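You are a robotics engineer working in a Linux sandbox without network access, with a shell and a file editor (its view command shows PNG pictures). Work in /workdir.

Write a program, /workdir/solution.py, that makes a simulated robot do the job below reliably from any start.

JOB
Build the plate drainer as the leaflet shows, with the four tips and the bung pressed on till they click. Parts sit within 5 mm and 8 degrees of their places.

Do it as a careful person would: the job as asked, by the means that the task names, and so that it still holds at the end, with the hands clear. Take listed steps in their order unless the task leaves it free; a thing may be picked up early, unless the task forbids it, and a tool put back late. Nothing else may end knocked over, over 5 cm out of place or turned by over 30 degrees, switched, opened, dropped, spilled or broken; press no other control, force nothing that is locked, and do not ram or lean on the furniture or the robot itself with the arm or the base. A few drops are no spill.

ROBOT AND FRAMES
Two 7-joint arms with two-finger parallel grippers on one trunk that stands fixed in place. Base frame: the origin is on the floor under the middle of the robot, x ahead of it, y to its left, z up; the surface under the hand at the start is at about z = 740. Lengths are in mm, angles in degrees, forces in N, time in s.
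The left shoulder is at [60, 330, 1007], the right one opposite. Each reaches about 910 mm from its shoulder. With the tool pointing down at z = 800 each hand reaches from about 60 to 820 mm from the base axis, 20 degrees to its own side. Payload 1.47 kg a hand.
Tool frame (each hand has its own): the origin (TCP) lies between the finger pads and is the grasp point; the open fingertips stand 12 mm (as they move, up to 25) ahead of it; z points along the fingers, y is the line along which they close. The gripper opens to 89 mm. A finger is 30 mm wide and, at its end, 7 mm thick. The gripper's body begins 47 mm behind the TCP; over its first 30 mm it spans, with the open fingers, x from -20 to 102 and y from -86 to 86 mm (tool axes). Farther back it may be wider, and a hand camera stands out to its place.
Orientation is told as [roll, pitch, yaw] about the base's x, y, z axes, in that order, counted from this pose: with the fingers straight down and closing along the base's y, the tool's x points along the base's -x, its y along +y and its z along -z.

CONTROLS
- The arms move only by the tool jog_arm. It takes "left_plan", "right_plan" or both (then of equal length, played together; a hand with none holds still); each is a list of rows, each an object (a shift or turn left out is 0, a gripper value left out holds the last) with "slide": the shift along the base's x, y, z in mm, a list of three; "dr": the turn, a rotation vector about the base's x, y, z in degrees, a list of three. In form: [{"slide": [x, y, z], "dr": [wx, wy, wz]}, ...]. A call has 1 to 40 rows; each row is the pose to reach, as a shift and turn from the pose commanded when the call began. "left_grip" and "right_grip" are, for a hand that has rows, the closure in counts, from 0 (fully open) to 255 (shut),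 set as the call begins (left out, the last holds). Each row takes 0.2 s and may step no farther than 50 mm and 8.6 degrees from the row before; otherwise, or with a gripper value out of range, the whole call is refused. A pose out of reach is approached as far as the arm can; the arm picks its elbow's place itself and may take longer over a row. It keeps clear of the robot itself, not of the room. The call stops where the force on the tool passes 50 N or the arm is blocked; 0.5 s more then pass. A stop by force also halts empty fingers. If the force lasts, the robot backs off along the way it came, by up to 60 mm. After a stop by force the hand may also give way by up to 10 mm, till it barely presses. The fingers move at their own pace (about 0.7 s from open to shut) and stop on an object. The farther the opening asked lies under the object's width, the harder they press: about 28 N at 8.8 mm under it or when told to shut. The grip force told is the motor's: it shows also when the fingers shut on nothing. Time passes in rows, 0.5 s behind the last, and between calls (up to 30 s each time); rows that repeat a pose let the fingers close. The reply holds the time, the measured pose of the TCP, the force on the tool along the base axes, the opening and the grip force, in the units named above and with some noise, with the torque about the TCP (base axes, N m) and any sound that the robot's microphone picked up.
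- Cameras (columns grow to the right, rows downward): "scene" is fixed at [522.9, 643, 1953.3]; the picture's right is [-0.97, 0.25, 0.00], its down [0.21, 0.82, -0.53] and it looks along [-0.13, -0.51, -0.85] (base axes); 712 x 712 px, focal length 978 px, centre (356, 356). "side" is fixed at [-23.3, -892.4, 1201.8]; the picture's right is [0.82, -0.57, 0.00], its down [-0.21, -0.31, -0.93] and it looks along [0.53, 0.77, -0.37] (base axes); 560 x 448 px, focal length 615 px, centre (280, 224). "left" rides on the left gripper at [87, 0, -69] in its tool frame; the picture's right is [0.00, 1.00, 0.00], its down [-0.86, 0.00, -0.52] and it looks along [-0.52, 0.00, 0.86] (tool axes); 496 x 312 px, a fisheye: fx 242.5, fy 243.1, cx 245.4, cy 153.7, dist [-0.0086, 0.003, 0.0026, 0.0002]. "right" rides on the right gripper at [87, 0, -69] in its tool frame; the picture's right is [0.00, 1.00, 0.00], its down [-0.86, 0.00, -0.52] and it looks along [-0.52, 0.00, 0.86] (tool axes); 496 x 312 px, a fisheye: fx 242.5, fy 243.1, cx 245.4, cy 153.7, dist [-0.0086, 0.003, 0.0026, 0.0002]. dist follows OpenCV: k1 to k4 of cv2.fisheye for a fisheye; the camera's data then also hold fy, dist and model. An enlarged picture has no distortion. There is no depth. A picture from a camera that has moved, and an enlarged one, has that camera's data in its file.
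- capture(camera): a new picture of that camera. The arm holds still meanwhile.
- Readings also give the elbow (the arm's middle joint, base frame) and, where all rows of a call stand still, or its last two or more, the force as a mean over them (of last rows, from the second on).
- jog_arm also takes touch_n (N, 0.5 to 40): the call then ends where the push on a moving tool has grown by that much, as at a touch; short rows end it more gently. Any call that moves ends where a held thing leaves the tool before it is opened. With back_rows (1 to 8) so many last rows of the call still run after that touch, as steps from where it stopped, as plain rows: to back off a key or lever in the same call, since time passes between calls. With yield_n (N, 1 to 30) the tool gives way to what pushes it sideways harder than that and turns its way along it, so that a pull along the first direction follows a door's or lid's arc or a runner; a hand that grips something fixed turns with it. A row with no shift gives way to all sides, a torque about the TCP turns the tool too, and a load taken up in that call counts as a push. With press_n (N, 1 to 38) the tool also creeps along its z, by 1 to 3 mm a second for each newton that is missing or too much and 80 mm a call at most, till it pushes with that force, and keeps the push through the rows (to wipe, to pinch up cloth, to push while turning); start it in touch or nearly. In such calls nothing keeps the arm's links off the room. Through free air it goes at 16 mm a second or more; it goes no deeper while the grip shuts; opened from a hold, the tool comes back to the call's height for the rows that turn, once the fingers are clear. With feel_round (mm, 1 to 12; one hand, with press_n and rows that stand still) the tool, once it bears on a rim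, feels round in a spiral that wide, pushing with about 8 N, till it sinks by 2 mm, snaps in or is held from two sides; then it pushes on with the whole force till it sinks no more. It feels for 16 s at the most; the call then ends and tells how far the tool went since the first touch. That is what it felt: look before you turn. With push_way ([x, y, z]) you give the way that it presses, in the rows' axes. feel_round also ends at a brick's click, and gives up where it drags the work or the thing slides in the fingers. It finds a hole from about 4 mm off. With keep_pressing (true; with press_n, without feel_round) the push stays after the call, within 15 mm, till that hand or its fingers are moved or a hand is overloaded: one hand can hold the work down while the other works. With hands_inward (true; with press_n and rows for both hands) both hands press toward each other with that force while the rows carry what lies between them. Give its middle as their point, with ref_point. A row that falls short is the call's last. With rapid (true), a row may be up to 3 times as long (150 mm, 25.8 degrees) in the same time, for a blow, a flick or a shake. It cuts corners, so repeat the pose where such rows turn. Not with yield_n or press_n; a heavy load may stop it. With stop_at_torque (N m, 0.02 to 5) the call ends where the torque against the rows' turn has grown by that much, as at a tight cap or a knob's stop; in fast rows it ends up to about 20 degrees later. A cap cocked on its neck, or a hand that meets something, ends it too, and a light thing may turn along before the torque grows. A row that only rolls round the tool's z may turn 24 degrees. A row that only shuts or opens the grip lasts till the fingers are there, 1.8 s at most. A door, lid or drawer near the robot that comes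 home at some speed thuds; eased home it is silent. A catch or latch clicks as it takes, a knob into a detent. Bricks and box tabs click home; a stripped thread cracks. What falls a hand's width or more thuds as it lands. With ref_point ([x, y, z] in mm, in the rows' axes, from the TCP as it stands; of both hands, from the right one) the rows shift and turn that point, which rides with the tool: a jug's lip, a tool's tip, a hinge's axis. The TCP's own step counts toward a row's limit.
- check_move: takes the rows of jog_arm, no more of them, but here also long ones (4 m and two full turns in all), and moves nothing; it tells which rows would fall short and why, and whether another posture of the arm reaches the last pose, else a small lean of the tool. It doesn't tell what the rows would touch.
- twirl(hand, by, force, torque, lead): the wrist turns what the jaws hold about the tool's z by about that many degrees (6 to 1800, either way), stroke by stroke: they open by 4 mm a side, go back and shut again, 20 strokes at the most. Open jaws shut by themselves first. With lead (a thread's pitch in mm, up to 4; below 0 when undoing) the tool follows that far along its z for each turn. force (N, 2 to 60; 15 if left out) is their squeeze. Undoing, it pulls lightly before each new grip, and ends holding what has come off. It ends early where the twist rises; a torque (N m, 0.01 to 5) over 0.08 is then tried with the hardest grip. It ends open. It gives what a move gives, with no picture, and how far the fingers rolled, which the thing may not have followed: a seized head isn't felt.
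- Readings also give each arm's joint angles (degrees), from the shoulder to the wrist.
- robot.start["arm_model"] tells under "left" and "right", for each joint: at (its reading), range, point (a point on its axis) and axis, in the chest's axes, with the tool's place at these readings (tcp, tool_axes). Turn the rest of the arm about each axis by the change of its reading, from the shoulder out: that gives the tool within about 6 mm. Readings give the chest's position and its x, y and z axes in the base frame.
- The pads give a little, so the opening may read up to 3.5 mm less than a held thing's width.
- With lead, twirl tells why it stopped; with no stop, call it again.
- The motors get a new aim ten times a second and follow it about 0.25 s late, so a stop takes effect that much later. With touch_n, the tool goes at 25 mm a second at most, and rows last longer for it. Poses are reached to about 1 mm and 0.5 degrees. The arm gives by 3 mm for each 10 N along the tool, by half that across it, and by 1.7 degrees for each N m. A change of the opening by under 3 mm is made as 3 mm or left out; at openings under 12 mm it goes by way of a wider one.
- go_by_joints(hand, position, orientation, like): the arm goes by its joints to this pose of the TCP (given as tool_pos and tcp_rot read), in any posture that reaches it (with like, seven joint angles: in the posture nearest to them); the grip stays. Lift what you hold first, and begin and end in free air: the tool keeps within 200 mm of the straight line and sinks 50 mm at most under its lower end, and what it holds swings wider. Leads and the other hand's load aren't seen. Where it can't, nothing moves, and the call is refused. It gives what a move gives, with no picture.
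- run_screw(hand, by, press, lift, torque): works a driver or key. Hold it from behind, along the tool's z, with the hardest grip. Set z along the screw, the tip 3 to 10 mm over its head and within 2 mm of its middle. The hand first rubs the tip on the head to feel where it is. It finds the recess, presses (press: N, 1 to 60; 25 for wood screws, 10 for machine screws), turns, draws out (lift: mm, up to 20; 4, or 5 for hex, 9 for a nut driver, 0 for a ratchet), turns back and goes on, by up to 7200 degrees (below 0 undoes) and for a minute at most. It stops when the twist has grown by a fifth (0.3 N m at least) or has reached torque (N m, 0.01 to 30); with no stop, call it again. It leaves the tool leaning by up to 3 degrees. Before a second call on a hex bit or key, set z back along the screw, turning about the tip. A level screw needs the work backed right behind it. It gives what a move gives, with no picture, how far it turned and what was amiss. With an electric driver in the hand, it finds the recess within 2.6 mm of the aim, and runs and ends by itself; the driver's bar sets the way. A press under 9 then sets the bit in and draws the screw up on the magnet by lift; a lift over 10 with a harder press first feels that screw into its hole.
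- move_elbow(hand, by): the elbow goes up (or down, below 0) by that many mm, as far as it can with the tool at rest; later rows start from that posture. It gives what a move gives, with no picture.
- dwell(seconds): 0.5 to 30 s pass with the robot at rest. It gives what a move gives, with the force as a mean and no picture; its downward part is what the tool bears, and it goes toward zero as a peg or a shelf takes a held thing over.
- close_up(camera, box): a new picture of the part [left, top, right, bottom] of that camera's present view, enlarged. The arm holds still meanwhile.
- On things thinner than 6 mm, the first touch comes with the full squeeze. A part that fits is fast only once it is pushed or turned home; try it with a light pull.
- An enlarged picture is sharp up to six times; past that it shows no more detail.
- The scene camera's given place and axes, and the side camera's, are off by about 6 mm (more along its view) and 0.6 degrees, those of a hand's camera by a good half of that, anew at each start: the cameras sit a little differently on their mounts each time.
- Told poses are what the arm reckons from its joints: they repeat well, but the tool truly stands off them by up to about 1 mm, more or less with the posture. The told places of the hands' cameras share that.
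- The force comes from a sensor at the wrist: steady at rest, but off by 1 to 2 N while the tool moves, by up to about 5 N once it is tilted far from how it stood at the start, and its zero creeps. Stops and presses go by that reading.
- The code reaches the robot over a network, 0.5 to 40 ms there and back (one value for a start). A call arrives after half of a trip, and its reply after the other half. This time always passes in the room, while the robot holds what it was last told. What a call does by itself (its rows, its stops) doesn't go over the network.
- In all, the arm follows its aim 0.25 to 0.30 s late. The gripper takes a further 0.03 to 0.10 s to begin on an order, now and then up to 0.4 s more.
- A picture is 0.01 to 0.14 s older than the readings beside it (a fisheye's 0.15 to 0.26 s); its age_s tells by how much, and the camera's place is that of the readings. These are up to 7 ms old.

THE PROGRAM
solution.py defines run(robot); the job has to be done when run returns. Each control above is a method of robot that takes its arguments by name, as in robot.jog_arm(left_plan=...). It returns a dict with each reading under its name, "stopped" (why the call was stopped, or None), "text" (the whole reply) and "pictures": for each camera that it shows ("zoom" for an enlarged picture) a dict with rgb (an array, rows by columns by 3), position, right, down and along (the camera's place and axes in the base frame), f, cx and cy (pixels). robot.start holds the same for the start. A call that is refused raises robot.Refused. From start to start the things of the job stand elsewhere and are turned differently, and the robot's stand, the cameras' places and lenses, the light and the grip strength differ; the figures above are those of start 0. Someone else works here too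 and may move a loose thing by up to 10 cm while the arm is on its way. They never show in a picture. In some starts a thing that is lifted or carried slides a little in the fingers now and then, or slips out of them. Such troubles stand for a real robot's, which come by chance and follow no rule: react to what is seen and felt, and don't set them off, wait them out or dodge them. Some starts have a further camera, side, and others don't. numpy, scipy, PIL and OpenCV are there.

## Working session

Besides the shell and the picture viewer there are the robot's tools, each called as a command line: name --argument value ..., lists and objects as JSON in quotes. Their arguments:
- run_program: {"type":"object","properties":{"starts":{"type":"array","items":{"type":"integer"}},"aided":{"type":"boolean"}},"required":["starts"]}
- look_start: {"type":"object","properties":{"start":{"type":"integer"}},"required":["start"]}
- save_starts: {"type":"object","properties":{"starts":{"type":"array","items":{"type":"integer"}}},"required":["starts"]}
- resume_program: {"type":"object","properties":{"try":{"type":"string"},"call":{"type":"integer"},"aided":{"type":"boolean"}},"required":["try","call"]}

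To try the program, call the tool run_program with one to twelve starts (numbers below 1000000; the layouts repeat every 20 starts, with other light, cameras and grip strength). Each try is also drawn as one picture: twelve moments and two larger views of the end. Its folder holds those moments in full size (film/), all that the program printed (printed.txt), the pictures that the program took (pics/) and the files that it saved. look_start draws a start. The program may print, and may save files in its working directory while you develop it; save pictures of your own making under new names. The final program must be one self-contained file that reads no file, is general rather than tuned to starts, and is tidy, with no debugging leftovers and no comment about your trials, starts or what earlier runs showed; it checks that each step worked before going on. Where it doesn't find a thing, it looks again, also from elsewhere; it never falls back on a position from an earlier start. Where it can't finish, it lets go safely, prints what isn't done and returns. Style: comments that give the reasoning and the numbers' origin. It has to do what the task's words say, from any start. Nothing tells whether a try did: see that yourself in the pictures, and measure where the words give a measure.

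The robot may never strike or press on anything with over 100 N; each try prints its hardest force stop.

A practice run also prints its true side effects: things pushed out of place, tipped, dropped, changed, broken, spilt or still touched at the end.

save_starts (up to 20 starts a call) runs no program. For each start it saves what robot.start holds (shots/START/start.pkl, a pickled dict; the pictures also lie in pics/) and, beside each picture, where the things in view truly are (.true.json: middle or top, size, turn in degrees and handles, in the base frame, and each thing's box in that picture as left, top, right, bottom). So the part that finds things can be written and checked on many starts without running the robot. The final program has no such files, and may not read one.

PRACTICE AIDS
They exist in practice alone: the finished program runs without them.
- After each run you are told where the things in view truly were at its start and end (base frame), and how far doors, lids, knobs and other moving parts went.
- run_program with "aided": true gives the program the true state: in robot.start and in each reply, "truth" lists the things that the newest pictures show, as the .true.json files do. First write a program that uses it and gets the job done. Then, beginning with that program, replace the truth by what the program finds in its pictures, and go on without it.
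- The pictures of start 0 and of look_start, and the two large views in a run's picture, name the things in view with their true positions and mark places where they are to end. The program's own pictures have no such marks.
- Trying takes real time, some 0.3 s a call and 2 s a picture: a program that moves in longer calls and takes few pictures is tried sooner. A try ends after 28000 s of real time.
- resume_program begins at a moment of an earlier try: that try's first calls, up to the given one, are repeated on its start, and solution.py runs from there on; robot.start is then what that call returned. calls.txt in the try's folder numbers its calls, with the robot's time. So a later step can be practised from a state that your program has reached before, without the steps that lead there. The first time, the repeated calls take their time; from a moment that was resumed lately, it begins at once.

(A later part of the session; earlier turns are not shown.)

run_program --starts '[20,22,25,26,27,28,29,30,31,44,51,64]'

```text
start 20: the program ran to its end; ended at 765 s after 608 calls; force stops 0; side effects: none; picture: runs/024_start20/film.png
truly, at the start (base frame, mm): drip base middle [445.0, -97.0, 754.0], turned -85.0 degrees; hoop rail middle [281.0, 15.0, 751.0], turned -87.0 degrees; hoop rail middle [266.0, -236.0, 751.0], turned 107.0 degrees; plate hoop middle [333.0, 203.0, 798.0], turned -5.0 degrees; plate hoop middle [366.0, 201.0, 798.0], turned -5.0 degrees; plate hoop middle [400.0, 198.0, 798.0], turned -5.0 degrees; plate hoop middle [434.0, 195.0, 798.0], turned -5.0 degrees; plate hoop middle [468.0, 192.0, 798.0], turned -5.0 degrees; plate hoop middle [502.0, 190.0, 798.0], turned -5.0 degrees; glass prong middle [387.0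, -320.0, 801.0], turned -88.0 degrees; glass prong middle [431.0, -319.0, 801.0], turned -88.0 degrees; glass prong middle [474.0, -317.0, 801.0], turned -88.0 degrees; glass prong middle [518.0, -316.0, 801.0], turned -88.0 degrees; cutlery holder middle [628.0, -349.0, 784.0], turned -64.0 degrees; cutlery divider middle [447.0, -400.0, 795.0], turned -93.0 degrees; cutlery divider middle [483.0, -402.0, 795.0], turned -93.0 degrees
truly, at the end (base frame, mm): drip base middle [445.0, -97.0, 754.0], turned -85.0 degrees; hoop rail middle [444.0, -59.0, 758.0], turned -85.0 degrees; hoop rail middle [361.0, -65.0, 758.0], turned 95.0 degrees; plate hoop middle [402.0, -47.0, 801.0], turned -85.0 degrees; plate hoop middle [398.0, -15.0, 801.0], turned -85.0 degrees; plate hoop middle [396.0, 14.0, 801.0], turned -85.0 degrees; plate hoop middle [404.0, -77.0, 801.0], turned 95.0 degrees; plate hoop middle [406.0, -107.0, 801.0], turned 95.0 degrees; plate hoop middle [408.0, -135.0, 801.0], turned 95.0 degrees; glass prong middle [518.0, -151.0, 804.0], turned -70.0 degrees; glass prong middle [512.0, -87.0, 804.0], turned -42.0 degrees; glass prong middle [508.0, -24.0, 804.0], turned -56.0 degrees; glass prong middle [503.0, 40.0, 804.0], turned -55.0 degrees; cutlery holder middle [419.0, -216.0, 791.0], turned -86.0 degrees; cutlery divider middle [404.0, -217.0, 802.0], turned 94.0 degrees; cutlery divider middle [434.0, -216.0, 802.0], turned 94.0 degrees
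The plate drainer is built.

start 22: the program ran to its end; ended at 727 s after 578 calls; force stops 0; side effects: none; picture: runs/024_start22/film.png
truly, at the start (base frame, mm): drip base middle [583.0, -93.0, 754.0], turned -89.0 degrees; hoop rail middle [379.0, 16.0, 751.0], turned -93.0 degrees; hoop rail middle [354.0, -247.0, 751.0], turned -107.0 degrees; plate hoop middle [468.0, 151.0, 798.0], turned 7.0 degrees; plate hoop middle [502.0, 155.0, 798.0], turned 7.0 degrees; plate hoop middle [536.0, 159.0, 798.0], turned 7.0 degrees; plate hoop middle [570.0, 163.0, 798.0], turned 7.0 degrees; plate hoop middle [603.0, 167.0, 798.0], turned 7.0 degrees; plate hoop middle [637.0, 171.0, 798.0], turned 7.0 degrees; glass prong middle [502.0, -312.0, 801.0], turned -88.0 degrees; glass prong middle [546.0, -311.0, 801.0], turned -88.0 degrees; glass prong middle [590.0, -310.0, 801.0], turned -88.0 degrees; glass prong middle [634.0, -308.0, 801.0], turned -88.0 degrees; cutlery holder middle [744.0, -403.0, 784.0], turned -177.0 degrees; cutlery divider middle [458.0, -408.0, 795.0], turned -75.0 degrees; cutlery divider middle [493.0, -399.0, 795.0], turned -75.0 degrees
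truly, at the end (base frame, mm): drip base middle [583.0, -93.0, 754.0], turned -89.0 degrees; hoop rail middle [585.0, -55.0, 758.0], turned -89.0 degrees; hoop rail middle [501.0, -55.0, 758.0], turned -89.0 degrees; plate hoop middle [544.0, -130.0, 801.0], turned -89.0 degrees; plate hoop middle [543.0, -100.0, 801.0], turned 90.0 degrees; plate hoop middle [543.0, -70.0, 801.0], turned 90.0 degrees; plate hoop middle [543.0, -40.0, 801.0], turned 90.0 degrees; plate hoop middle [543.0, -10.0, 801.0], turned 90.0 degrees; plate hoop middle [542.0, 20.0, 801.0], turned 90.0 degrees; glass prong middle [651.0, -24.0, 804.0], turned -29.0 degrees; glass prong middle [652.0, -152.0, 804.0], turned -74.0 degrees; glass prong middle [651.0, -88.0, 804.0], turned -59.0 degrees; glass prong middle [650.0, 40.0, 804.0], turned -44.0 degrees; cutlery holder middle [548.0, -210.0, 791.0], turned -89.0 degrees; cutlery divider middle [534.0, -210.0, 802.0], turned 91.0 degrees; cutlery divider middle [564.0, -209.0, 802.0], turned 91.0 degrees
The plate drainer is built.

start 25: the program ran to its end; ended at 732 s after 565 calls; force stops 0; side effects: none; picture: runs/024_start25/film.png
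truly, at the start (base frame, mm): drip base middle [610.0, -20.0, 754.0], turned -79.0 degrees; hoop rail middle [436.0, 87.0, 751.0], turned -89.0 degrees; hoop rail middle [393.0, -202.0, 751.0], turned -76.0 degrees; plate hoop middle [508.0, 230.0, 798.0], turned 0.0 degrees; plate hoop middle [542.0, 230.0, 798.0], turned 0.0 degrees; plate hoop middle [576.0, 230.0, 798.0], turned 0.0 degrees; plate hoop middle [610.0, 230.0, 798.0], turned 0.0 degrees; plate hoop middle [644.0, 230.0, 798.0], turned 0.0 degrees; plate hoop middle [678.0, 230.0, 798.0], turned 0.0 degrees; glass prong middle [528.0, -244.0, 801.0], turned -86.0 degrees; glass prong middle [572.0, -241.0, 801.0], turned -86.0 degrees; glass prong middle [616.0, -238.0, 801.0], turned -86.0 degrees; glass prong middle [660.0, -235.0, 801.0], turned -86.0 degrees; cutlery holder middle [659.0, -352.0, 784.0], turned 177.0 degrees; cutlery divider middle [488.0, -351.0, 795.0], turned -70.0 degrees; cutlery divider middle [522.0, -339.0, 795.0], turned -70.0 degrees
truly, at the end (base frame, mm): drip base middle [610.0, -20.0, 754.0], turned -79.0 degrees; hoop rail middle [522.0, 2.0, 758.0], turned -79.0 degrees; hoop rail middle [605.0, 18.0, 758.0], turned -79.0 degrees; plate hoop middle [578.0, -64.0, 801.0], turned 101.0 degrees; plate hoop middle [572.0, -35.0, 801.0], turned 101.0 degrees; plate hoop middle [566.0, -5.0, 801.0], turned 101.0 degrees; plate hoop middle [561.0, 25.0, 801.0], turned 101.0 degrees; plate hoop middle [555.0, 56.0, 801.0], turned 101.0 degrees; plate hoop middle [550.0, 84.0, 801.0], turned 101.0 degrees; glass prong middle [652.0, 123.0, 804.0], turned -139.0 degrees; glass prong middle [676.0, -3.0, 804.0], turned -19.0 degrees; glass prong middle [688.0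, -66.0, 804.0], turned -19.0 degrees; glass prong middle [664.0, 60.0, 804.0], turned -48.0 degrees; cutlery holder middle [596.0, -142.0, 791.0], turned 101.0 degrees; cutlery divider middle [582.0, -145.0, 802.0], turned 101.0 degrees; cutlery divider middle [611.0, -140.0, 802.0], turned 101.0 degrees
The plate drainer is built.

start 26: the program ran to its end; ended at 712 s after 557 calls; force stops 0; side effects: none; picture: runs/024_start26/film.png
truly, at the start (base frame, mm): drip base middle [467.0, -6.0, 754.0], turned -92.0 degrees; hoop rail middle [323.0, 86.0, 751.0], turned -88.0 degrees; hoop rail middle [314.0, -157.0, 751.0], turned -84.0 degrees; plate hoop middle [408.0, 230.0, 798.0], turned 0.0 degrees; plate hoop middle [442.0, 230.0, 798.0], turned 0.0 degrees; plate hoop middle [476.0, 230.0, 798.0], turned 0.0 degrees; plate hoop middle [510.0, 230.0, 798.0], turned 0.0 degrees; plate hoop middle [544.0, 230.0, 798.0], turned 0.0 degrees; plate hoop middle [578.0, 230.0, 798.0], turned 0.0 degrees; glass prong middle [518.0, -207.0, 801.0], turned -93.0 degrees; glass prong middle [562.0, -209.0, 801.0], turned -93.0 degrees; glass prong middle [606.0, -212.0, 801.0], turned -93.0 degrees; glass prong middle [650.0, -214.0, 801.0], turned -93.0 degrees; cutlery holder middle [618.0, -345.0, 784.0], turned 86.0 degrees; cutlery divider middle [456.0, -336.0, 795.0], turned -56.0 degrees; cutlery divider middle [486.0, -316.0, 795.0], turned -56.0 degrees
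truly, at the end (base frame, mm): drip base middle [467.0, -6.0, 754.0], turned -92.0 degrees; hoop rail middle [386.0, 36.0, 758.0], turned -93.0 degrees; hoop rail middle [470.0, 33.0, 758.0], turned -93.0 degrees; plate hoop middle [432.0, 108.0, 801.0], turned 88.0 degrees; plate hoop middle [430.0, 79.0, 801.0], turned 87.0 degrees; plate hoop middle [429.0, 49.0, 801.0], turned 87.0 degrees; plate hoop middle [428.0, 19.0, 801.0], turned 88.0 degrees; plate hoop middle [426.0, -11.0, 801.0], turned 88.0 degrees; plate hoop middle [425.0, -41.0, 801.0], turned 87.0 degrees; glass prong middle [532.0, -68.0, 804.0], turned -78.0 degrees; glass prong middle [535.0, -4.0, 804.0], turned -77.0 degrees; glass prong middle [537.0, 59.0, 804.0], turned -63.0 degrees; glass prong middle [540.0, 124.0, 804.0], turned -18.0 degrees; cutlery holder middle [426.0, -121.0, 791.0], turned 88.0 degrees; cutlery divider middle [411.0, -120.0, 802.0], turned 88.0 degrees; cutlery divider middle [440.0, -121.0, 802.0], turned 88.0 degrees
The plate drainer is built.

start 27: the program ran to its end; ended at 699 s after 552 calls; force stops 0; side effects: none; picture: runs/024_start27/film.png
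truly, at the start (base frame, mm): drip base middle [446.0, 122.0, 754.0], turned -94.0 degrees; hoop rail middle [288.0, 229.0, 751.0], turned -83.0 degrees; hoop rail middle [272.0, -11.0, 751.0], turned -99.0 degrees; plate hoop middle [389.0, 394.0, 798.0], turned 2.0 degrees; plate hoop middle [423.0, 396.0, 798.0], turned 2.0 degrees; plate hoop middle [457.0, 397.0, 798.0], turned 2.0 degrees; plate hoop middle [491.0, 398.0, 798.0], turned 2.0 degrees; plate hoop middle [525.0, 400.0, 798.0], turned 2.0 degrees; plate hoop middle [559.0, 401.0, 798.0], turned 2.0 degrees; glass prong middle [402.0, -95.0, 801.0], turned -92.0 degrees; glass prong middle [446.0, -97.0, 801.0], turned -92.0 degrees; glass prong middle [490.0, -99.0, 801.0], turned -92.0 degrees; glass prong middle [534.0, -101.0, 801.0], turned -92.0 degrees; cutlery holder middle [540.0, -192.0, 784.0], turned -113.0 degrees; cutlery divider middle [313.0, -193.0, 795.0], turned -71.0 degrees; cutlery divider middle [347.0, -181.0, 795.0], turned -71.0 degrees
truly, at the end (base frame, mm): drip base middle [446.0, 122.0, 754.0], turned -94.0 degrees; hoop rail middle [451.0, 160.0, 758.0], turned -94.0 degrees; hoop rail middle [367.0, 166.0, 758.0], turned -94.0 degrees; plate hoop middle [414.0, 237.0, 801.0], turned -93.0 degrees; plate hoop middle [412.0, 208.0, 801.0], turned -94.0 degrees; plate hoop middle [410.0, 177.0, 801.0], turned -94.0 degrees; plate hoop middle [408.0, 148.0, 801.0], turned -93.0 degrees; plate hoop middle [406.0, 120.0, 801.0], turned -94.0 degrees; plate hoop middle [404.0, 88.0, 801.0], turned -93.0 degrees; glass prong middle [522.0, 250.0, 804.0], turned -64.0 degrees; glass prong middle [518.0, 186.0, 804.0], turned -79.0 degrees; glass prong middle [514.0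, 122.0, 804.0], turned -78.0 degrees; glass prong middle [510.0, 58.0, 804.0], turned -79.0 degrees; cutlery holder middle [403.0, 9.0, 791.0], turned -94.0 degrees; cutlery divider middle [418.0, 9.0, 802.0], turned -94.0 degrees; cutlery divider middle [388.0, 10.0, 802.0], turned -94.0 degrees
The plate drainer is built.

start 28: the program ran to its end; ended at 721 s after 579 calls; force stops 0; side effects: none; picture: runs/024_start28/film.png
truly, at the start (base frame, mm): drip base middle [440.0, 105.0, 754.0], turned -92.0 degrees; hoop rail middle [241.0, 185.0, 751.0], turned -89.0 degrees; hoop rail middle [264.0, -53.0, 751.0], turned 98.0 degrees; plate hoop middle [332.0, 362.0, 798.0], turned -5.0 degrees; plate hoop middle [366.0, 359.0, 798.0], turned -5.0 degrees; plate hoop middle [400.0, 356.0, 798.0], turned -5.0 degrees; plate hoop middle [434.0, 353.0, 798.0], turned -5.0 degrees; plate hoop middle [468.0, 350.0, 798.0], turned -5.0 degrees; plate hoop middle [501.0, 348.0, 798.0], turned -5.0 degrees; glass prong middle [341.0, -100.0, 801.0], turned -95.0 degrees; glass prong middle [385.0, -104.0, 801.0], turned -95.0 degrees; glass prong middle [429.0, -107.0, 801.0], turned -95.0 degrees; glass prong middle [473.0, -111.0, 801.0], turned -95.0 degrees; cutlery holder middle [517.0, -188.0, 784.0], turned 85.0 degrees; cutlery divider middle [367.0, -209.0, 795.0], turned -77.0 degrees; cutlery divider middle [402.0, -201.0, 795.0], turned -77.0 degrees
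truly, at the end (base frame, mm): drip base middle [440.0, 105.0, 754.0], turned -92.0 degrees; hoop rail middle [360.0, 146.0, 758.0], turned -92.0 degrees; hoop rail middle [444.0, 143.0, 758.0], turned 88.0 degrees; plate hoop middle [404.0, 219.0, 801.0], turned -91.0 degrees; plate hoop middle [404.0, 190.0, 801.0], turned -92.0 degrees; plate hoop middle [403.0, 159.0, 801.0], turned -92.0 degrees; plate hoop middle [402.0, 131.0, 801.0], turned -92.0 degrees; plate hoop middle [401.0, 100.0, 801.0], turned -92.0 degrees; plate hoop middle [400.0, 69.0, 801.0], turned -92.0 degrees; glass prong middle [507.0, 43.0, 804.0], turned -78.0 degrees; glass prong middle [509.0, 107.0, 804.0], turned -90.0 degrees; glass prong middle [511.0, 171.0, 804.0], turned -77.0 degrees; glass prong middle [513.0, 235.0, 804.0], turned -77.0 degrees; cutlery holder middle [401.0, -9.0, 791.0], turned 88.0 degrees; cutlery divider middle [386.0, -8.0, 802.0], turned -92.0 degrees; cutlery divider middle [416.0, -9.0, 802.0], turned -92.0 degrees
The plate drainer is built.

start 29: the program ran to its end; ended at 857 s after 687 calls; force stops 0; side effects: none; picture: runs/024_start29/film.png
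truly, at the start (base frame, mm): drip base middle [482.0, -49.0, 754.0], turned -87.0 degrees; hoop rail middle [320.0, 128.0, 751.0], turned -91.0 degrees; hoop rail middle [327.0, -134.0, 751.0], turned -84.0 degrees; plate hoop middle [435.0, 239.0, 798.0], turned 6.0 degrees; plate hoop middle [468.0, 243.0, 798.0], turned 6.0 degrees; plate hoop middle [502.0, 247.0, 798.0], turned 6.0 degrees; plate hoop middle [536.0, 251.0, 798.0], turned 6.0 degrees; plate hoop middle [570.0, 254.0, 798.0], turned 6.0 degrees; plate hoop middle [603.0, 258.0, 798.0], turned 6.0 degrees; glass prong middle [470.0, -265.0, 801.0], turned -87.0 degrees; glass prong middle [514.0, -262.0, 801.0], turned -87.0 degrees; glass prong middle [558.0, -259.0, 801.0], turned -87.0 degrees; glass prong middle [602.0, -257.0, 801.0], turned -87.0 degrees; cutlery holder middle [739.0, -304.0, 784.0], turned -50.0 degrees; cutlery divider middle [433.0, -344.0, 795.0], turned -77.0 degrees; cutlery divider middle [468.0, -335.0, 795.0], turned -77.0 degrees
truly, at the end (base frame, mm): drip base middle [483.0, -49.0, 754.0], turned -87.0 degrees; hoop rail middle [399.0, -16.0, 758.0], turned -87.0 degrees; hoop rail middle [483.0, -11.0, 758.0], turned -87.0 degrees; plate hoop middle [444.0, -88.0, 801.0], turned 93.0 degrees; plate hoop middle [443.0, -58.0, 801.0], turned 93.0 degrees; plate hoop middle [442.0, -29.0, 801.0], turned 93.0 degrees; plate hoop middle [440.0, 2.0, 801.0], turned 93.0 degrees; plate hoop middle [438.0, 31.0, 801.0], turned 93.0 degrees; plate hoop middle [437.0, 63.0, 801.0], turned 93.0 degrees; glass prong middle [554.0, -105.0, 804.0], turned -80.0 degrees; glass prong middle [550.0, -41.0, 804.0], turned -57.0 degrees; glass prong middle [546.0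, 23.0, 804.0], turned -60.0 degrees; glass prong middle [543.0, 87.0, 804.0], turned -42.0 degrees; cutlery holder middle [454.0, -167.0, 791.0], turned -87.0 degrees; cutlery divider middle [468.0, -166.0, 802.0], turned 93.0 degrees; cutlery divider middle [438.0, -167.0, 802.0], turned 93.0 degrees
The plate drainer is built.

start 30: the program ran to its end; ended at 914 s after 692 calls; force stops 0; side effects: none; picture: runs/024_start30/film.png
truly, at the start (base frame, mm): drip base middle [571.0, -8.0, 754.0], turned -91.0 degrees; hoop rail middle [373.0, 190.0, 751.0], turned 84.0 degrees; hoop rail middle [395.0, -162.0, 751.0], turned -96.0 degrees; plate hoop middle [464.0, 257.0, 798.0], turned 0.0 degrees; plate hoop middle [498.0, 256.0, 798.0], turned 0.0 degrees; plate hoop middle [532.0, 256.0, 798.0], turned 0.0 degrees; plate hoop middle [566.0, 256.0, 798.0], turned 0.0 degrees; plate hoop middle [600.0, 256.0, 798.0], turned 0.0 degrees; plate hoop middle [634.0, 256.0, 798.0], turned 0.0 degrees; glass prong middle [490.0, -206.0, 801.0], turned -94.0 degrees; glass prong middle [534.0, -210.0, 801.0], turned -94.0 degrees; glass prong middle [578.0, -213.0, 801.0], turned -94.0 degrees; glass prong middle [622.0, -216.0, 801.0], turned -94.0 degrees; cutlery holder middle [739.0, -280.0, 784.0], turned -92.0 degrees; cutlery divider middle [458.0, -296.0, 795.0], turned -99.0 degrees; cutlery divider middle [494.0, -302.0, 795.0], turned -99.0 degrees
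truly, at the end (base frame, mm): drip base middle [571.0, -8.0, 754.0], turned -91.0 degrees; hoop rail middle [489.0, 31.0, 758.0], turned 89.0 degrees; hoop rail middle [573.0, 30.0, 758.0], turned -91.0 degrees; plate hoop middle [530.0, -44.0, 801.0], turned 89.0 degrees; plate hoop middle [530.0, -12.0, 801.0], turned 89.0 degrees; plate hoop middle [531.0, 16.0, 801.0], turned 89.0 degrees; plate hoop middle [531.0, 46.0, 801.0], turned 89.0 degrees; plate hoop middle [531.0, 74.0, 801.0], turned 89.0 degrees; plate hoop middle [532.0, 104.0, 801.0], turned 89.0 degrees; glass prong middle [641.0, 123.0, 804.0], turned -31.0 degrees; glass prong middle [639.0, -5.0, 804.0], turned -1.0 degrees; glass prong middle [638.0, -69.0, 804.0], turned -75.0 degrees; glass prong middle [640.0, 59.0, 804.0], turned -46.0 degrees; cutlery holder middle [533.0, -124.0, 791.0], turned -90.0 degrees; cutlery divider middle [518.0, -125.0, 802.0], turned 90.0 degrees; cutlery divider middle [549.0, -125.0, 802.0], turned -90.0 degrees
The plate drainer is built.

start 31: the program ran to its end; ended at 733 s after 560 calls; force stops 0; side effects: none; picture: runs/024_start31/film.png
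truly, at the start (base frame, mm): drip base middle [469.0, -84.0, 754.0], turned 85.0 degrees; hoop rail middle [308.0, 24.0, 751.0], turned 88.0 degrees; hoop rail middle [318.0, -232.0, 751.0], turned -88.0 degrees; plate hoop middle [438.0, 174.0, 798.0], turned -3.0 degrees; plate hoop middle [472.0, 172.0, 798.0], turned -3.0 degrees; plate hoop middle [506.0, 170.0, 798.0], turned -3.0 degrees; plate hoop middle [540.0, 168.0, 798.0], turned -3.0 degrees; plate hoop middle [574.0, 166.0, 798.0], turned -3.0 degrees; plate hoop middle [608.0, 165.0, 798.0], turned -3.0 degrees; glass prong middle [456.0, -300.0, 801.0], turned -89.0 degrees; glass prong middle [500.0, -299.0, 801.0], turned -89.0 degrees; glass prong middle [544.0, -298.0, 801.0], turned -89.0 degrees; glass prong middle [588.0, -297.0, 801.0], turned -89.0 degrees; cutlery holder middle [558.0, -421.0, 784.0], turned -168.0 degrees; cutlery divider middle [380.0, -405.0, 795.0], turned -94.0 degrees; cutlery divider middle [416.0, -407.0, 795.0], turned -94.0 degrees
truly, at the end (base frame, mm): drip base middle [469.0, -84.0, 754.0], turned 85.0 degrees; hoop rail middle [547.0, -128.0, 758.0], turned 85.0 degrees; hoop rail middle [464.0, -121.0, 758.0], turned -95.0 degrees; plate hoop middle [499.0, -200.0, 801.0], turned -95.0 degrees; plate hoop middle [502.0, -168.0, 801.0], turned -95.0 degrees; plate hoop middle [504.0, -142.0, 801.0], turned 85.0 degrees; plate hoop middle [507.0, -110.0, 801.0], turned 85.0 degrees; plate hoop middle [509.0, -81.0, 801.0], turned 85.0 degrees; plate hoop middle [512.0, -52.0, 801.0], turned 85.0 degrees; glass prong middle [389.0, -210.0, 804.0], turned -65.0 degrees; glass prong middle [395.0, -146.0, 804.0], turned -49.0 degrees; glass prong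 middle [401.0, -82.0, 804.0], turned -50.0 degrees; glass prong middle [406.0, -18.0, 804.0], turned -78.0 degrees; cutlery holder middle [515.0, 29.0, 791.0], turned -95.0 degrees; cutlery divider middle [500.0, 30.0, 802.0], turned 85.0 degrees; cutlery divider middle [530.0, 28.0, 802.0], turned 85.0 degrees
The plate drainer is built.

start 44: the program ran to its end; ended at 907 s after 686 calls; force stops 0; side effects: none; picture: runs/024_start44/film.png
truly, at the start (base frame, mm): drip base middle [468.0, 17.0, 754.0], turned -87.0 degrees; hoop rail middle [273.0, 136.0, 751.0], turned -88.0 degrees; hoop rail middle [264.0, -120.0, 751.0], turned -100.0 degrees; plate hoop middle [389.0, 289.0, 798.0], turned -3.0 degrees; plate hoop middle [423.0, 287.0, 798.0], turned -3.0 degrees; plate hoop middle [457.0, 285.0, 798.0], turned -3.0 degrees; plate hoop middle [491.0, 284.0, 798.0], turned -3.0 degrees; plate hoop middle [525.0, 282.0, 798.0], turned -3.0 degrees; plate hoop middle [559.0, 280.0, 798.0], turned -3.0 degrees; glass prong middle [406.0, -213.0, 801.0], turned -88.0 degrees; glass prong middle [450.0, -211.0, 801.0], turned -88.0 degrees; glass prong middle [494.0, -209.0, 801.0], turned -88.0 degrees; glass prong middle [538.0, -207.0, 801.0], turned -88.0 degrees; cutlery holder middle [681.0, -219.0, 784.0], turned 106.0 degrees; cutlery divider middle [361.0, -315.0, 795.0], turned -83.0 degrees; cutlery divider middle [397.0, -311.0, 795.0], turned -83.0 degrees
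truly, at the end (base frame, mm): drip base middle [468.0, 17.0, 754.0], turned -87.0 degrees; hoop rail middle [385.0, 51.0, 758.0], turned -87.0 degrees; hoop rail middle [469.0, 55.0, 758.0], turned -87.0 degrees; plate hoop middle [423.0, 128.0, 801.0], turned 93.0 degrees; plate hoop middle [425.0, 98.0, 801.0], turned 93.0 degrees; plate hoop middle [427.0, 67.0, 801.0], turned 93.0 degrees; plate hoop middle [427.0, 38.0, 801.0], turned 92.0 degrees; plate hoop middle [429.0, 6.0, 801.0], turned 93.0 degrees; plate hoop middle [430.0, -23.0, 801.0], turned 93.0 degrees; glass prong middle [530.0, 152.0, 804.0], turned -98.0 degrees; glass prong middle [539.0, -39.0, 804.0], turned -72.0 degrees; glass prong middle [536.0, 24.0, 804.0], turned -72.0 degrees; glass prong middle [533.0, 89.0, 804.0], turned -72.0 degrees; cutlery holder middle [438.0, -100.0, 791.0], turned 93.0 degrees; cutlery divider middle [453.0, -99.0, 802.0], turned -86.0 degrees; cutlery divider middle [423.0, -101.0, 802.0], turned 93.0 degrees
The plate drainer is built.

start 51: the program ran to its end; ended at 743 s after 583 calls; force stops 0; side effects: none; picture: runs/024_start51/film.png
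truly, at the start (base frame, mm): drip base middle [469.0, -84.0, 754.0], turned 85.0 degrees; hoop rail middle [308.0, 24.0, 751.0], turned 88.0 degrees; hoop rail middle [318.0, -232.0, 751.0], turned -88.0 degrees; plate hoop middle [438.0, 174.0, 798.0], turned -3.0 degrees; plate hoop middle [472.0, 172.0, 798.0], turned -3.0 degrees; plate hoop middle [506.0, 170.0, 798.0], turned -3.0 degrees; plate hoop middle [540.0, 168.0, 798.0], turned -3.0 degrees; plate hoop middle [574.0, 166.0, 798.0], turned -3.0 degrees; plate hoop middle [608.0, 165.0, 798.0], turned -3.0 degrees; glass prong middle [456.0, -300.0, 801.0], turned -89.0 degrees; glass prong middle [500.0, -299.0, 801.0], turned -89.0 degrees; glass prong middle [544.0, -298.0, 801.0], turned -89.0 degrees; glass prong middle [588.0, -297.0, 801.0], turned -89.0 degrees; cutlery holder middle [558.0, -421.0, 784.0], turned -168.0 degrees; cutlery divider middle [380.0, -405.0, 795.0], turned -94.0 degrees; cutlery divider middle [416.0, -407.0, 795.0], turned -94.0 degrees
truly, at the end (base frame, mm): drip base middle [524.0, -78.0, 754.0], turned 86.0 degrees; hoop rail middle [603.0, -121.0, 758.0], turned 86.0 degrees; hoop rail middle [520.0, -115.0, 758.0], turned -94.0 degrees; plate hoop middle [556.0, -191.0, 801.0], turned -94.0 degrees; plate hoop middle [558.0, -163.0, 801.0], turned -94.0 degrees; plate hoop middle [561.0, -133.0, 801.0], turned -94.0 degrees; plate hoop middle [563.0, -103.0, 801.0], turned 86.0 degrees; plate hoop middle [565.0, -73.0, 801.0], turned 86.0 degrees; plate hoop middle [567.0, -43.0, 801.0], turned 86.0 degrees; glass prong middle [447.0, -205.0, 804.0], turned -79.0 degrees; glass prong middle [452.0, -141.0, 804.0], turned -64.0 degrees; glass prong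 middle [455.0, -77.0, 804.0], turned -63.0 degrees; glass prong middle [460.0, -13.0, 804.0], turned -48.0 degrees; cutlery holder middle [567.0, 36.0, 791.0], turned -94.0 degrees; cutlery divider middle [552.0, 37.0, 802.0], turned 86.0 degrees; cutlery divider middle [582.0, 34.0, 802.0], turned 86.0 degrees
The plate drainer is built.

start 64: the program ran to its end; ended at 685 s after 549 calls; force stops 0; side effects: none; picture: runs/024_start64/film.png
truly, at the start (base frame, mm): drip base middle [468.0, 18.0, 754.0], turned -87.0 degrees; hoop rail middle [273.0, 136.0, 751.0], turned -88.0 degrees; hoop rail middle [264.0, -120.0, 751.0], turned -100.0 degrees; plate hoop middle [389.0, 289.0, 798.0], turned -3.0 degrees; plate hoop middle [423.0, 287.0, 798.0], turned -3.0 degrees; plate hoop middle [457.0, 286.0, 798.0], turned -3.0 degrees; plate hoop middle [491.0, 284.0, 798.0], turned -3.0 degrees; plate hoop middle [525.0, 282.0, 798.0], turned -3.0 degrees; plate hoop middle [559.0, 280.0, 798.0], turned -3.0 degrees; glass prong middle [406.0, -213.0, 801.0], turned -88.0 degrees; glass prong middle [450.0, -211.0, 801.0], turned -88.0 degrees; glass prong middle [494.0, -209.0, 801.0], turned -88.0 degrees; glass prong middle [538.0, -207.0, 801.0], turned -88.0 degrees; cutlery holder middle [681.0, -219.0, 784.0], turned 106.0 degrees; cutlery divider middle [362.0, -315.0, 795.0], turned -83.0 degrees; cutlery divider middle [397.0, -311.0, 795.0], turned -83.0 degrees
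truly, at the end (base frame, mm): drip base middle [468.0, 18.0, 754.0], turned -87.0 degrees; hoop rail middle [384.0, 52.0, 758.0], turned -87.0 degrees; hoop rail middle [468.0, 55.0, 758.0], turned -87.0 degrees; plate hoop middle [423.0, 127.0, 801.0], turned 92.0 degrees; plate hoop middle [425.0, 99.0, 801.0], turned 92.0 degrees; plate hoop middle [425.0, 67.0, 801.0], turned 92.0 degrees; plate hoop middle [427.0, 38.0, 801.0], turned 92.0 degrees; plate hoop middle [428.0, 11.0, 801.0], turned 92.0 degrees; plate hoop middle [429.0, -19.0, 801.0], turned 92.0 degrees; glass prong middle [530.0, 153.0, 804.0], turned -88.0 degrees; glass prong middle [539.0, -39.0, 804.0], turned -73.0 degrees; glass prong middle [535.0, 24.0, 804.0], turned -73.0 degrees; glass prong middle [533.0, 89.0, 804.0], turned -57.0 degrees; cutlery holder middle [438.0, -100.0, 791.0], turned 92.0 degrees; cutlery divider middle [453.0, -99.0, 802.0], turned -88.0 degrees; cutlery divider middle [423.0, -101.0, 802.0], turned 92.0 degrees
The plate drainer is built.
```

```bash
cd /workdir && python3 dev/sum.py 024 | cut -c1-220; cat dev/sum.py
```

```text
##start20 |rai/l0 -0 |rai/l0 0 |hoo/l0 -0 |hoo/l0 -1 |hoo/l0 -0 |hoo/r0 -2 |hoo/r0 SLIP SLIP !right hand did not arrive (stopped in row 5 (right hand): he! SLIP F[366,204,800]t1fa |hoo/r1 4 4 4 F[399,-16,800]t2se |hoo/r0
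##start22 |rai/r0 -0 |rai/l0 17 1 |hoo/r0 1 |hoo/l0 21 21 21 -1 |hoo/l0 -1 |hoo/l0 -1 |hoo/l0 -1 |hoo/l0 -1 |bun/r15 9 <snap> |pro/r12 0 |pro/r12 19 -0 |pro/r0 -0 |pro/r0 0 |tip/r12 8 <snap> |tip/l12 7 <snap> |tip/r12 8 
##start25 |rai/l0 0 |rai/r0 0 |hoo/l0 -0 |hoo/l0 -1 |hoo/l0 -1 |hoo/l0 -1 |hoo/l0 -0 |hoo/l0 -0 |bun/r15 9 <snap> |pro/l24 1 |pro/r12 0 |pro/r12 19 -0 |pro/r12 20 0 |tip/l0 8 <snap> |tip/l12 8 <snap> |tip/r12 7 <snap> |t
##start26 |rai/l0 -0 |rai/r0 -0 |hoo/l0 0 |hoo/l0 -0 |hoo/l0 -0 |hoo/l0 -0 |hoo/l0 -0 |hoo/l0 0 |bun/l15 8 <snap> |pro/r12 20 20 0 |pro/r0 1 |pro/r0 0 |pro/r0 0 |tip/l0 7 <snap> |tip/r0 7 <snap> |tip/l15 8 <snap> |tip/l0
##start27 |rai/r0 -0 |rai/r0 -0 |hoo/l0 -0 |hoo/l0 -0 |hoo/l0 -1 |hoo/l0 -0 |hoo/l0 -0 |hoo/l0 0 |bun/l0 8 <snap> |pro/l0 0 |pro/l0 19 -0 |pro/l0 19 -1 |pro/r0 0 |tip/l15 7 <snap> |tip/r12 8 <snap> |tip/l15 8 <snap> |tip
##start28 |rai/l0 -0 |rai/r0 -0 |hoo/l0 -0 |hoo/l0 -1 |hoo/l0 15 15 16 15 15 15 -1 |hoo/l0 -1 |hoo/l0 -0 |hoo/l0 -0 |bun/l0 9 <snap> |pro/l0 0 |pro/l0 -0 |pro/l0 0 |pro/l0 -0 |tip/l0 7 <snap> |tip/l15 7 <snap> |tip/l15 7
##start29 |rai/l0 0 |rai/r0 -0 |hoo/l0 -0 |hoo/l0 -0 |hoo/l0 -0 |hoo/l0 SLIP SLIP !left hand did not arrive (stopped in row 5 (left hand): held! SLIP F[537,250,796]t3fa |hoo/l3 -2 |hoo/l0 -0 |hoo/l0 -3 |bun/l15 9 9 8 <sn
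##start30 |rai/l0 -0 |rai/r0 -0 |hoo/l0 -0 |hoo/l0 0 |hoo/l0 -1 |hoo/l0 -0 |hoo/l0 -1 |hoo/l0 0 |bun/l15 9 <snap> |pro/l12 1 |pro/r12 0 |pro/r12 19 19 -1 |pro/r0 0 |tip/l0 SLIP SLIP !left hand did not arrive (stopped in 
##start31 |rai/r0 -0 |rai/l0 -0 |hoo/r0 0 |hoo/r0 -0 |hoo/l0 18 -4 |hoo/l0 -1 |hoo/l0 -1 |hoo/l0 0 |bun/l15 8 <snap> |pro/r0 0 |pro/r0 0 |pro/r0 19 -1 |pro/r0 -1 |tip/r0 6 <snap> |tip/l0 7 <snap> |tip/l0 7 <snap> |tip/l1
##start44 |rai/l0 0 |rai/r0 -0 |hoo/l0 0 |hoo/l0 0 |hoo/l0 -0 |hoo/l0 -1 |hoo/l0 -0 |hoo/l0 0 |bun/l0 8 <snap> |pro/l0 0 |pro/r0 20 -0 |pro/r0 0 |pro/r0 19 -0 |tip/r12 10 4 3 !tip is not in fingers as it was.! set_down F
##start51 |rai/r0 -0 |rai/l0 -0 |hoo/r0 1 |hoo/r0 0 |hoo/r0 -0 |hoo/l0 -0 |hoo/l0 -0 |hoo/l0 -1 |bun/l15 8 <snap> |pro/r0 0 |pro/r0 0 |pro/r0 -0 |pro/r0 -0 |tip/r0 8 <snap> |tip/l0 8 <snap> |tip/l0 7 <snap> |tip/l15 8 <s
##start64 |rai/l0 0 |rai/r0 -0 |hoo/l0 0 |hoo/l0 -0 |hoo/l0 -2 |hoo/l0 -1 |hoo/l0 -0 |hoo/l0 0 |bun/l0 8 <snap> |pro/l0 20 1 |pro/r0 20 -0 |pro/r0 20 -0 |pro/r0 -0 |tip/r12 8 <snap> |tip/r0 8 <snap> |tip/r12 7 <snap> |ti
import sys,glob,re
for d in sorted(glob.glob('/workdir/runs/%s*'%sys.argv[1]),key=lambda d:int(d.split('start')[1])):
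    out='##'+d.split('_')[-1]; last=None; tr=0
    for l in open(d+'/log.txt'):
        w=l.split(); s=None
        if not w: continue
        if w[0]=='==' and w[1]=='plan': kind=w[2]
        elif w[0]=='plan' and 'world' in l: s=' |%s/%s%s%s'%(kind[:3],w[1][0],re.search(r'world lean (\d+)',l)[1],' HO' if 'HANDOVER' in l else ' SD' if 'SETDOWN' in l else '')
        elif w[0]=='LOWER': s=' %.0f'%float(w[4])
        elif w[0]=='SLID': s=' SLID'
        elif w[0]=='DROPPED': s=' DROP'
        elif w[0]=='FOUND': s=' F'+''.join(w[2:5]).replace('.0','')+'t'+w[6]+w[7][:2]
        elif w[0]=='==' and w[1] in('set_down','find_again'): s=' '+w[1]
        elif w[0]=='PRINT' and 'test drop' not in l: s=' !'+re.sub(r'Trying again: |the ','',l[6:].strip())[:60]+'!'
        elif w[0]=='Traceback': s=' CRASH'
        elif 'heard:' in l: s=' <%s>'%re.search(r'heard: ([a-z, ]*)',l)[1]
        if 'left the tool' in l: s=(s or '')+' SLIP'
        if s and not(s==last and s.startswith(' !')): out+=s
        last=s or last
    print(out)
```

```bash
cd /workdir && python3 dev/sum.py 024 | sed 's/|//g; s/ <snap>/*/g' | grep -E "start(20|28|29|30|44)"; python3 dev/sum.py 024 | awk '{n=gsub(/<snap>/,"&"); c=gsub(/<click>/,"&"); p=gsub(/pop/,"&"); print $1, n, c, p}' | tr '\n' ';'
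```

```text
##start20 rai/l0 -0 rai/l0 0 hoo/l0 -0 hoo/l0 -1 hoo/l0 -0 hoo/r0 -2 hoo/r0 SLIP SLIP !right hand did not arrive (stopped in row 5 (right hand): he! SLIP F[366,204,800]t1fa hoo/r1 4 4 4 F[399,-16,800]t2se hoo/r0 0 bun/r15 9* pro/r0 -0 pro/r0 0 pro/r0 0 pro/r0 20 -0 tip/l0 7* tip/l0 8* tip/l12 7* tip/r15 6* hol/r0 -1 div/r0 85 1 div/r0 1 !The plate drainer is built.!
##start28 rai/l0 -0 rai/r0 -0 hoo/l0 -0 hoo/l0 -1 hoo/l0 15 15 16 15 15 15 -1 hoo/l0 -1 hoo/l0 -0 hoo/l0 -0 bun/l0 9* pro/l0 0 pro/l0 -0 pro/l0 0 pro/l0 -0 tip/l0 7* tip/l15 7* tip/l15 7* tip/l15 8* hol/r0 -0 div/l0 84 0 div/l0 84 84 80 80 85 85 81 1 !The plate drainer is built.!
##start29 rai/l0 0 rai/r0 -0 hoo/l0 -0 hoo/l0 -0 hoo/l0 -0 hoo/l0 SLIP SLIP !left hand did not arrive (stopped in row 5 (left hand): held! SLIP F[537,250,796]t3fa hoo/l3 -2 hoo/l0 -0 hoo/l0 -3 bun/l15 9 9 8* pro/r0 20 0 pro/r0 20 -0 pro/r0 -0 pro/r0 -0 tip/l0 8* tip/r0 10 !tip is not in fingers as it was.! set_down F[633,-13,749]t1st tip/r12 9* tip/r12 9* tip/r12 8* hol/r0 13 0 div/r0 0 div/r0 80 0 !The plate drainer is built.!
##start30 rai/l0 -0 rai/r0 -0 hoo/l0 -0 hoo/l0 0 hoo/l0 -1 hoo/l0 -0 hoo/l0 -1 hoo/l0 0 bun/l15 9* pro/l12 1 pro/r12 0 pro/r12 19 19 -1 pro/r0 0 tip/l0 SLIP SLIP !left hand did not arrive (stopped in row 7 (left hand): held! SLIP F[561,327,749]t177fa tip/l30 HO 8* tip/l0 6* tip/l12 7* tip/r24 8* hol/r0 14 14 14 0 div/r0 88 89 89 !divider is caught.! <thud> F[385,-146,742]t90fa div/l0 HO 1 div/r0 0 !The plate drainer is built.!
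##start44 rai/l0 0 rai/r0 -0 hoo/l0 0 hoo/l0 0 hoo/l0 -0 hoo/l0 -1 hoo/l0 -0 hoo/l0 0 bun/l0 8* pro/l0 0 pro/r0 20 -0 pro/r0 0 pro/r0 19 -0 tip/r12 10 4 3 !tip is not in fingers as it was.! set_down F[317,16,748]t91fa tip/r5 HO 7* tip/r0 8* tip/r12 7* tip/r12 8* hol/r0 0 div/r0 1 div/l15 83 78 -0 !The plate drainer is built.!
##start20 5 0 0;##start22 5 0 0;##start25 5 0 0;##start26 5 0 0;##start27 5 0 0;##start28 5 0 0;##start29 5 0 0;##start30 5 0 0;##start31 5 0 0;##start44 5 0 0;##start51 5 0 0;##start64 5 0 0;
```

```bash
cd /workdir && grep -n "caught" runs/024_start30/log.txt | head -3; n=$(grep -n "caught" runs/024_start30/log.txt | head -1 | cut -d: -f1); sed -n "$((n-62)),$((n+2))p" runs/024_start30/log.txt | cut -c1-210
```

```text
830:!! TROUBLE in insert the divider is caught
831:PRINT Trying again: the divider is caught.
     fit base [134, 135, 136] sup 0.81 n 248 [0.2, -0.3, -0.6, 0.1, 0.1, -0.0]
     fit holder [135, 136] sup 0.85 n 204 [-0.1, -0.1, 0.2, -0.1, 0.2, -0.0]
     fit holder [135, 136] sup 0.85 n 204 [-0.1, -0.1, 0.2, -0.1, 0.2, -0.0]
   r t733.9 n3 [506.0, -122.2, 858.4] hd-1 ln0 miss [-0.1, -0.1, 0.0, 0.2, 0.2, -0.1] F [0.3, 0.8, -1.4] op 56.0 J[-27, 20, 54, 120, -21, 49, 41] P[427, 0, 46, -25]  
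   r t734.8 n2 [506.1, -122.2, 853.2] hd-1 ln1 miss [0.0, -0.1, 0.2, 0.1, -0.3, -0.1] F [0.1, 0.7, -1.2] op 56.0 J[-26, 21, 54, 119, -22, 49, 41] P[428, 0, 46, -25]  
   r t736.1 n10 [506.4, -122.2, 852.1] hd-1 ln1 miss [0.2, -0.2, -16.7, -0.2, -0.3, -0.1] F [0.6, 1.0, -0.5] op 56.0 J[-25, 21, 53, 119, -22, 49, 42] P[429, 0, 46, -25] {'touch_n': 3} ['stopped in row 4 (right 
   LOWER touched True left 13.7 of 12.0
   r t737.6 n10 [506.0, -122.2, 852.2] hd-1 ln0 miss [-0.2, -0.2, -16.8, -0.1, 0.1, -0.1] F [-0.2, 0.8, 0.5] op 56.0 J[-26, 21, 53, 120, -22, 49, 42] P[426, 0, 45, -26] {'touch_n': 6} ['stopped in row 5 (right 
   LOWER touched True left 13.8 of 12.0
   r t739.0 n10 [506.5, -122.3, 852.3] hd-2 ln0 miss [0.3, -0.1, -16.9, 0.2, 0.0, 0.3] F [0.4, 0.7, 0.0] op 56.0 J[-26, 21, 53, 120, -22, 49, 42] P[427, 0, 45, -26] {'touch_n': 6} ['stopped in row 5 (right hand
   LOWER touched True left 13.9 of 12.0
   r t740.6 n5 [505.9, -123.1, 864.6] hd-2 ln0 miss [-0.6, 0.8, -0.3, 0.1, 0.0, 0.1] F [0.2, 0.7, -1.3] op 56.0 J[-27, 19, 55, 120, -19, 50, 40] P[428, 0, 47, -25]  
   r t742.0 n4 [506.7, -122.7, 866.0] hd-1 ln1 miss [0.5, 0.3, 0.4, 0.3, -0.1, -0.1] F [0.1, 0.8, -1.5] op 56.0 J[-27, 19, 55, 119, -19, 50, 40] P[430, 0, 48, -25]  
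   look v137 right insert holder
     fit base [137] sup 0.69 n 124 [0.1, 1.1, 0.2, -0.0, 0.0, 0.7]
   look v138 right insert holder
   look v139 right insert holder
     fit base [137, 138, 139] sup 0.74 n 266 [0.1, -0.2, 0.2, 0.0, -0.0, -0.0]
     fit holder [138, 139] sup 0.87 n 205 [0.0, -0.1, 0.0, -0.0, -0.0, -0.0]
     fit holder [138, 139] sup 0.87 n 206 [0.0, -0.1, 0.0, -0.1, -0.0, -0.0]
   r t743.6 n2 [508.3, -123.4, 859.6] hd-1 ln0 miss [-0.1, 0.0, -0.2, -0.2, -0.0, 0.0] F [0.2, 1.1, -1.5] op 56.0 J[-26, 20, 54, 119, -21, 50, 40] P[430, 0, 47, -25]  
   r t744.8 n3 [508.1, -123.3, 853.9] hd-1 ln0 miss [-0.3, -0.1, 0.6, -0.2, -0.0, 0.0] F [0.1, 0.8, -1.8] op 56.0 J[-25, 21, 53, 119, -22, 49, 41] P[429, 0, 46, -25]  
   r t747.3 n10 [507.9, -122.9, 839.5] hd-1 ln1 miss [-0.5, -0.5, -3.0, 0.3, 0.3, 0.0] F [0.1, 0.7, -0.6] op 56.0 J[-24, 22, 52, 120, -23, 47, 42] P[424, 0, 43, -24] {'touch_n': 3} ['stopped in row 10 (right ha
   LOWER touched True left 0.1 of 12.0
   r t748.5 n2 [507.9, -122.9, 839.5] hd-1 ln1 miss [0.0, 0.0, 0.0, 0.0, 0.1, -0.0] F [0.1, 0.8, -0.6] op 67.2 J[-24, 22, 52, 120, -23, 47, 42] P[423, 0, 43, -24]  
   r t750.1 n5 [508.1, -123.8, 869.4] hd-1 ln1 miss [0.4, 0.7, 0.1, 0.0, 0.0, -0.0] F [0.0, 0.7, -0.8] op 67.2 J[-27, 18, 54, 119, -19, 50, 39] P[430, 0, 47, -24]  
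   r t751.2 n3 [508.1, -123.2, 908.8] hd-1 ln1 miss [0.2, -0.2, 0.2, 0.0, 0.0, -0.0] F [0.1, 1.1, -0.7] op 67.2 J[-29, 14, 57, 117, -13, 55, 35] P[441, 0, 54, -25]  
   look v140 right insert holder
     fit holder [140] sup 0.94 n 165 [-0.1, 0.6, -0.3, -0.2, -0.1, 0.2]
== plan divider t=751
   snap 20
   plan right cost 2.7 lean 0 at [459.0, -296.0, 743.0] w 4 world lean 0  0.0s
== pick divider t=751
   r t754.5 n12 [459.0, -296.2, 909.3] hd81 ln0 miss [-0.2, 0.0, -0.3, -0.2, -0.1, 0.0] F [0.4, 1.3, -0.7] op 15.6 J[-43, -13, 46, 136, 11, 53, -85] P[356, 0, 51, 76]  
   look v141 right pick divider
     fit divider stand [141] sup 0.78 n 77 [0.6, -0.1, 0.0, -0.0, 0.0, -0.2]
   look v142 right pick divider
     fit divider [142] sup 0.93 n 180 [-0.0, -0.3, 0.0, -0.0, -0.3, 0.5]
   r t756.0 n4 [459.1, -296.3, 881.0] hd82 ln0 miss [-0.1, -0.2, 0.2, -0.2, -0.4, -0.1] F [0.0, 1.0, -0.5] op 15.6 J[-43, -9, 47, 139, 9, 47, -84] P[345, 0, 46, 76]  
   r t758.2 n8 [459.4, -295.7, 857.2] hd82 ln0 miss [0.4, 0.0, 0.0, -0.2, 0.1, -0.1] F [0.2, 1.3, -0.7] op 15.6 J[-43, -5, 48, 140, 6, 42, -81] P[337, 0, 42, 77] {'touch_n': 4} 
   r t759.4 n2 [459.4, -295.7, 857.2] hd82 ln0 miss [0.2, 0.0, 0.0, -0.1, 0.0, -0.1] F [0.1, 1.3, -0.6] op 4.0 J[-43, -5, 48, 140, 6, 42, -81] P[337, 0, 42, 77]  
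== insert divider t=759
   r t764.4 n19 [518.4, -122.3, 963.0] hd90 ln0 miss [-0.3, 0.2, 0.0, -0.0, 0.1, 0.1] F [0.3, 1.1, -1.1] op 4.0 J[-33, 13, 62, 109, -12, 64, -55] P[472, 0, 63, 65]  
   look v143 right insert divider
     fit base [143] sup 0.74 n 324 [-0.9, -0.4, 0.6, 0.0, 0.0, 0.1]
   look v144 right insert divider
   look v145 right insert divider
     fit holder [144, 145] sup 0.87 n 257 [0.0, -0.6, -0.1, 0.2, 0.0, -0.1]
     fit divider [144, 145] sup 0.95 n 218 [0.9, 0.1, 0.4, 0.1, 0.7, 0.0]
     fit divider [144, 145] sup 0.96 n 222 [2.3, 0.1, 1.7, 0.1, -0.4, 0.0]
   r t766.1 n2 [517.6, -123.4, 955.7] hd90 ln0 miss [-0.6, -0.4, -0.1, -0.0, 0.3, 0.2] F [0.4, 1.1, -0.9] op 4.0 J[-33, 13, 62, 110, -13, 64, -55] P[469, 0, 62, 64]  
   r t767.3 n3 [518.1, -122.2, 953.4] hd90 ln1 miss [0.6, 0.1, -2.8, -0.1, -0.5, 0.2] F [-0.1, 0.6, 3.9] op 4.0 J[-32, 14, 61, 110, -15, 64, -53] P[470, 1, 62, 64]  
   r t768.2 n25 [518.0, -122.6, 953.6] hd90 ln1 miss [-0.7, 0.1, -91.5, -0.2, -0.1, -0.2] F [0.3, 0.8, 0.2] op 4.0 J[-32, 14, 61, 110, -14, 63, -54] P[468, 0, 61, 64] {'touch_n': 3} ['stopped in row 2 (right ha
   LOWER touched True left 88.5 of 82.5
   r t769.3 n25 [518.4, -123.6, 953.8] hd90 ln0 miss [-1.7, 0.5, -91.7, 0.3, 0.4, -0.1] F [0.8, 1.1, 0.2] op 4.0 J[-32, 14, 61, 110, -14, 64, -55] P[469, 0, 62, 65] {'touch_n': 6} ['stopped in row 3 (right hand
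   LOWER touched True left 88.7 of 82.5
   r t770.3 n25 [517.8, -123.1, 953.7] hd90 ln0 miss [-1.2, -0.1, -91.6, 0.2, 0.3, -0.1] F [0.7, 1.2, 0.1] op 4.0 J[-32, 14, 61, 110, -14, 63, -55] P[469, 0, 62, 65] {'touch_n': 6} ['stopped in row 3 (right han
   LOWER touched True left 88.6 of 82.5
   r t771.9 n5 [517.1, -123.1, 965.4] hd90 ln0 miss [-0.0, -0.7, 0.3, 0.0, -0.1, 0.0] F [0.5, 0.8, -0.9] op 4.0 J[-33, 12, 62, 109, -12, 65, -56] P[473, 0, 64, 65]  
   r t773.3 n4 [517.5, -122.6, 953.9] hd90 ln0 miss [0.5, -0.3, -0.2, 0.0, -0.1, 0.0] F [0.6, 1.2, -1.0] op 4.0 J[-32, 13, 61, 110, -13, 63, -55] P[469, 0, 62, 65]  
   r t774.4 n2 [517.5, -122.6, 953.9] hd90 ln0 miss [0.2, -0.2, -0.1, -0.0, -0.0, 0.0] F [0.4, 1.1, -0.9] op 16.0 J[-32, 13, 61, 110, -13, 63, -55] P[469, 0, 62, 65]  
   r t775.4 n2 [517.5, -122.6, 953.9] hd90 ln0 miss [0.1, -0.1, -0.1, 0.0, -0.0, 0.0] F [0.5, 1.2, -0.9] op 16.0 J[-32, 13, 61, 110, -13, 63, -55] P[469, 0, 62, 65]  
!! TROUBLE in insert the divider is caught
PRINT Trying again: the divider is caught.
== locate divider t=775
```

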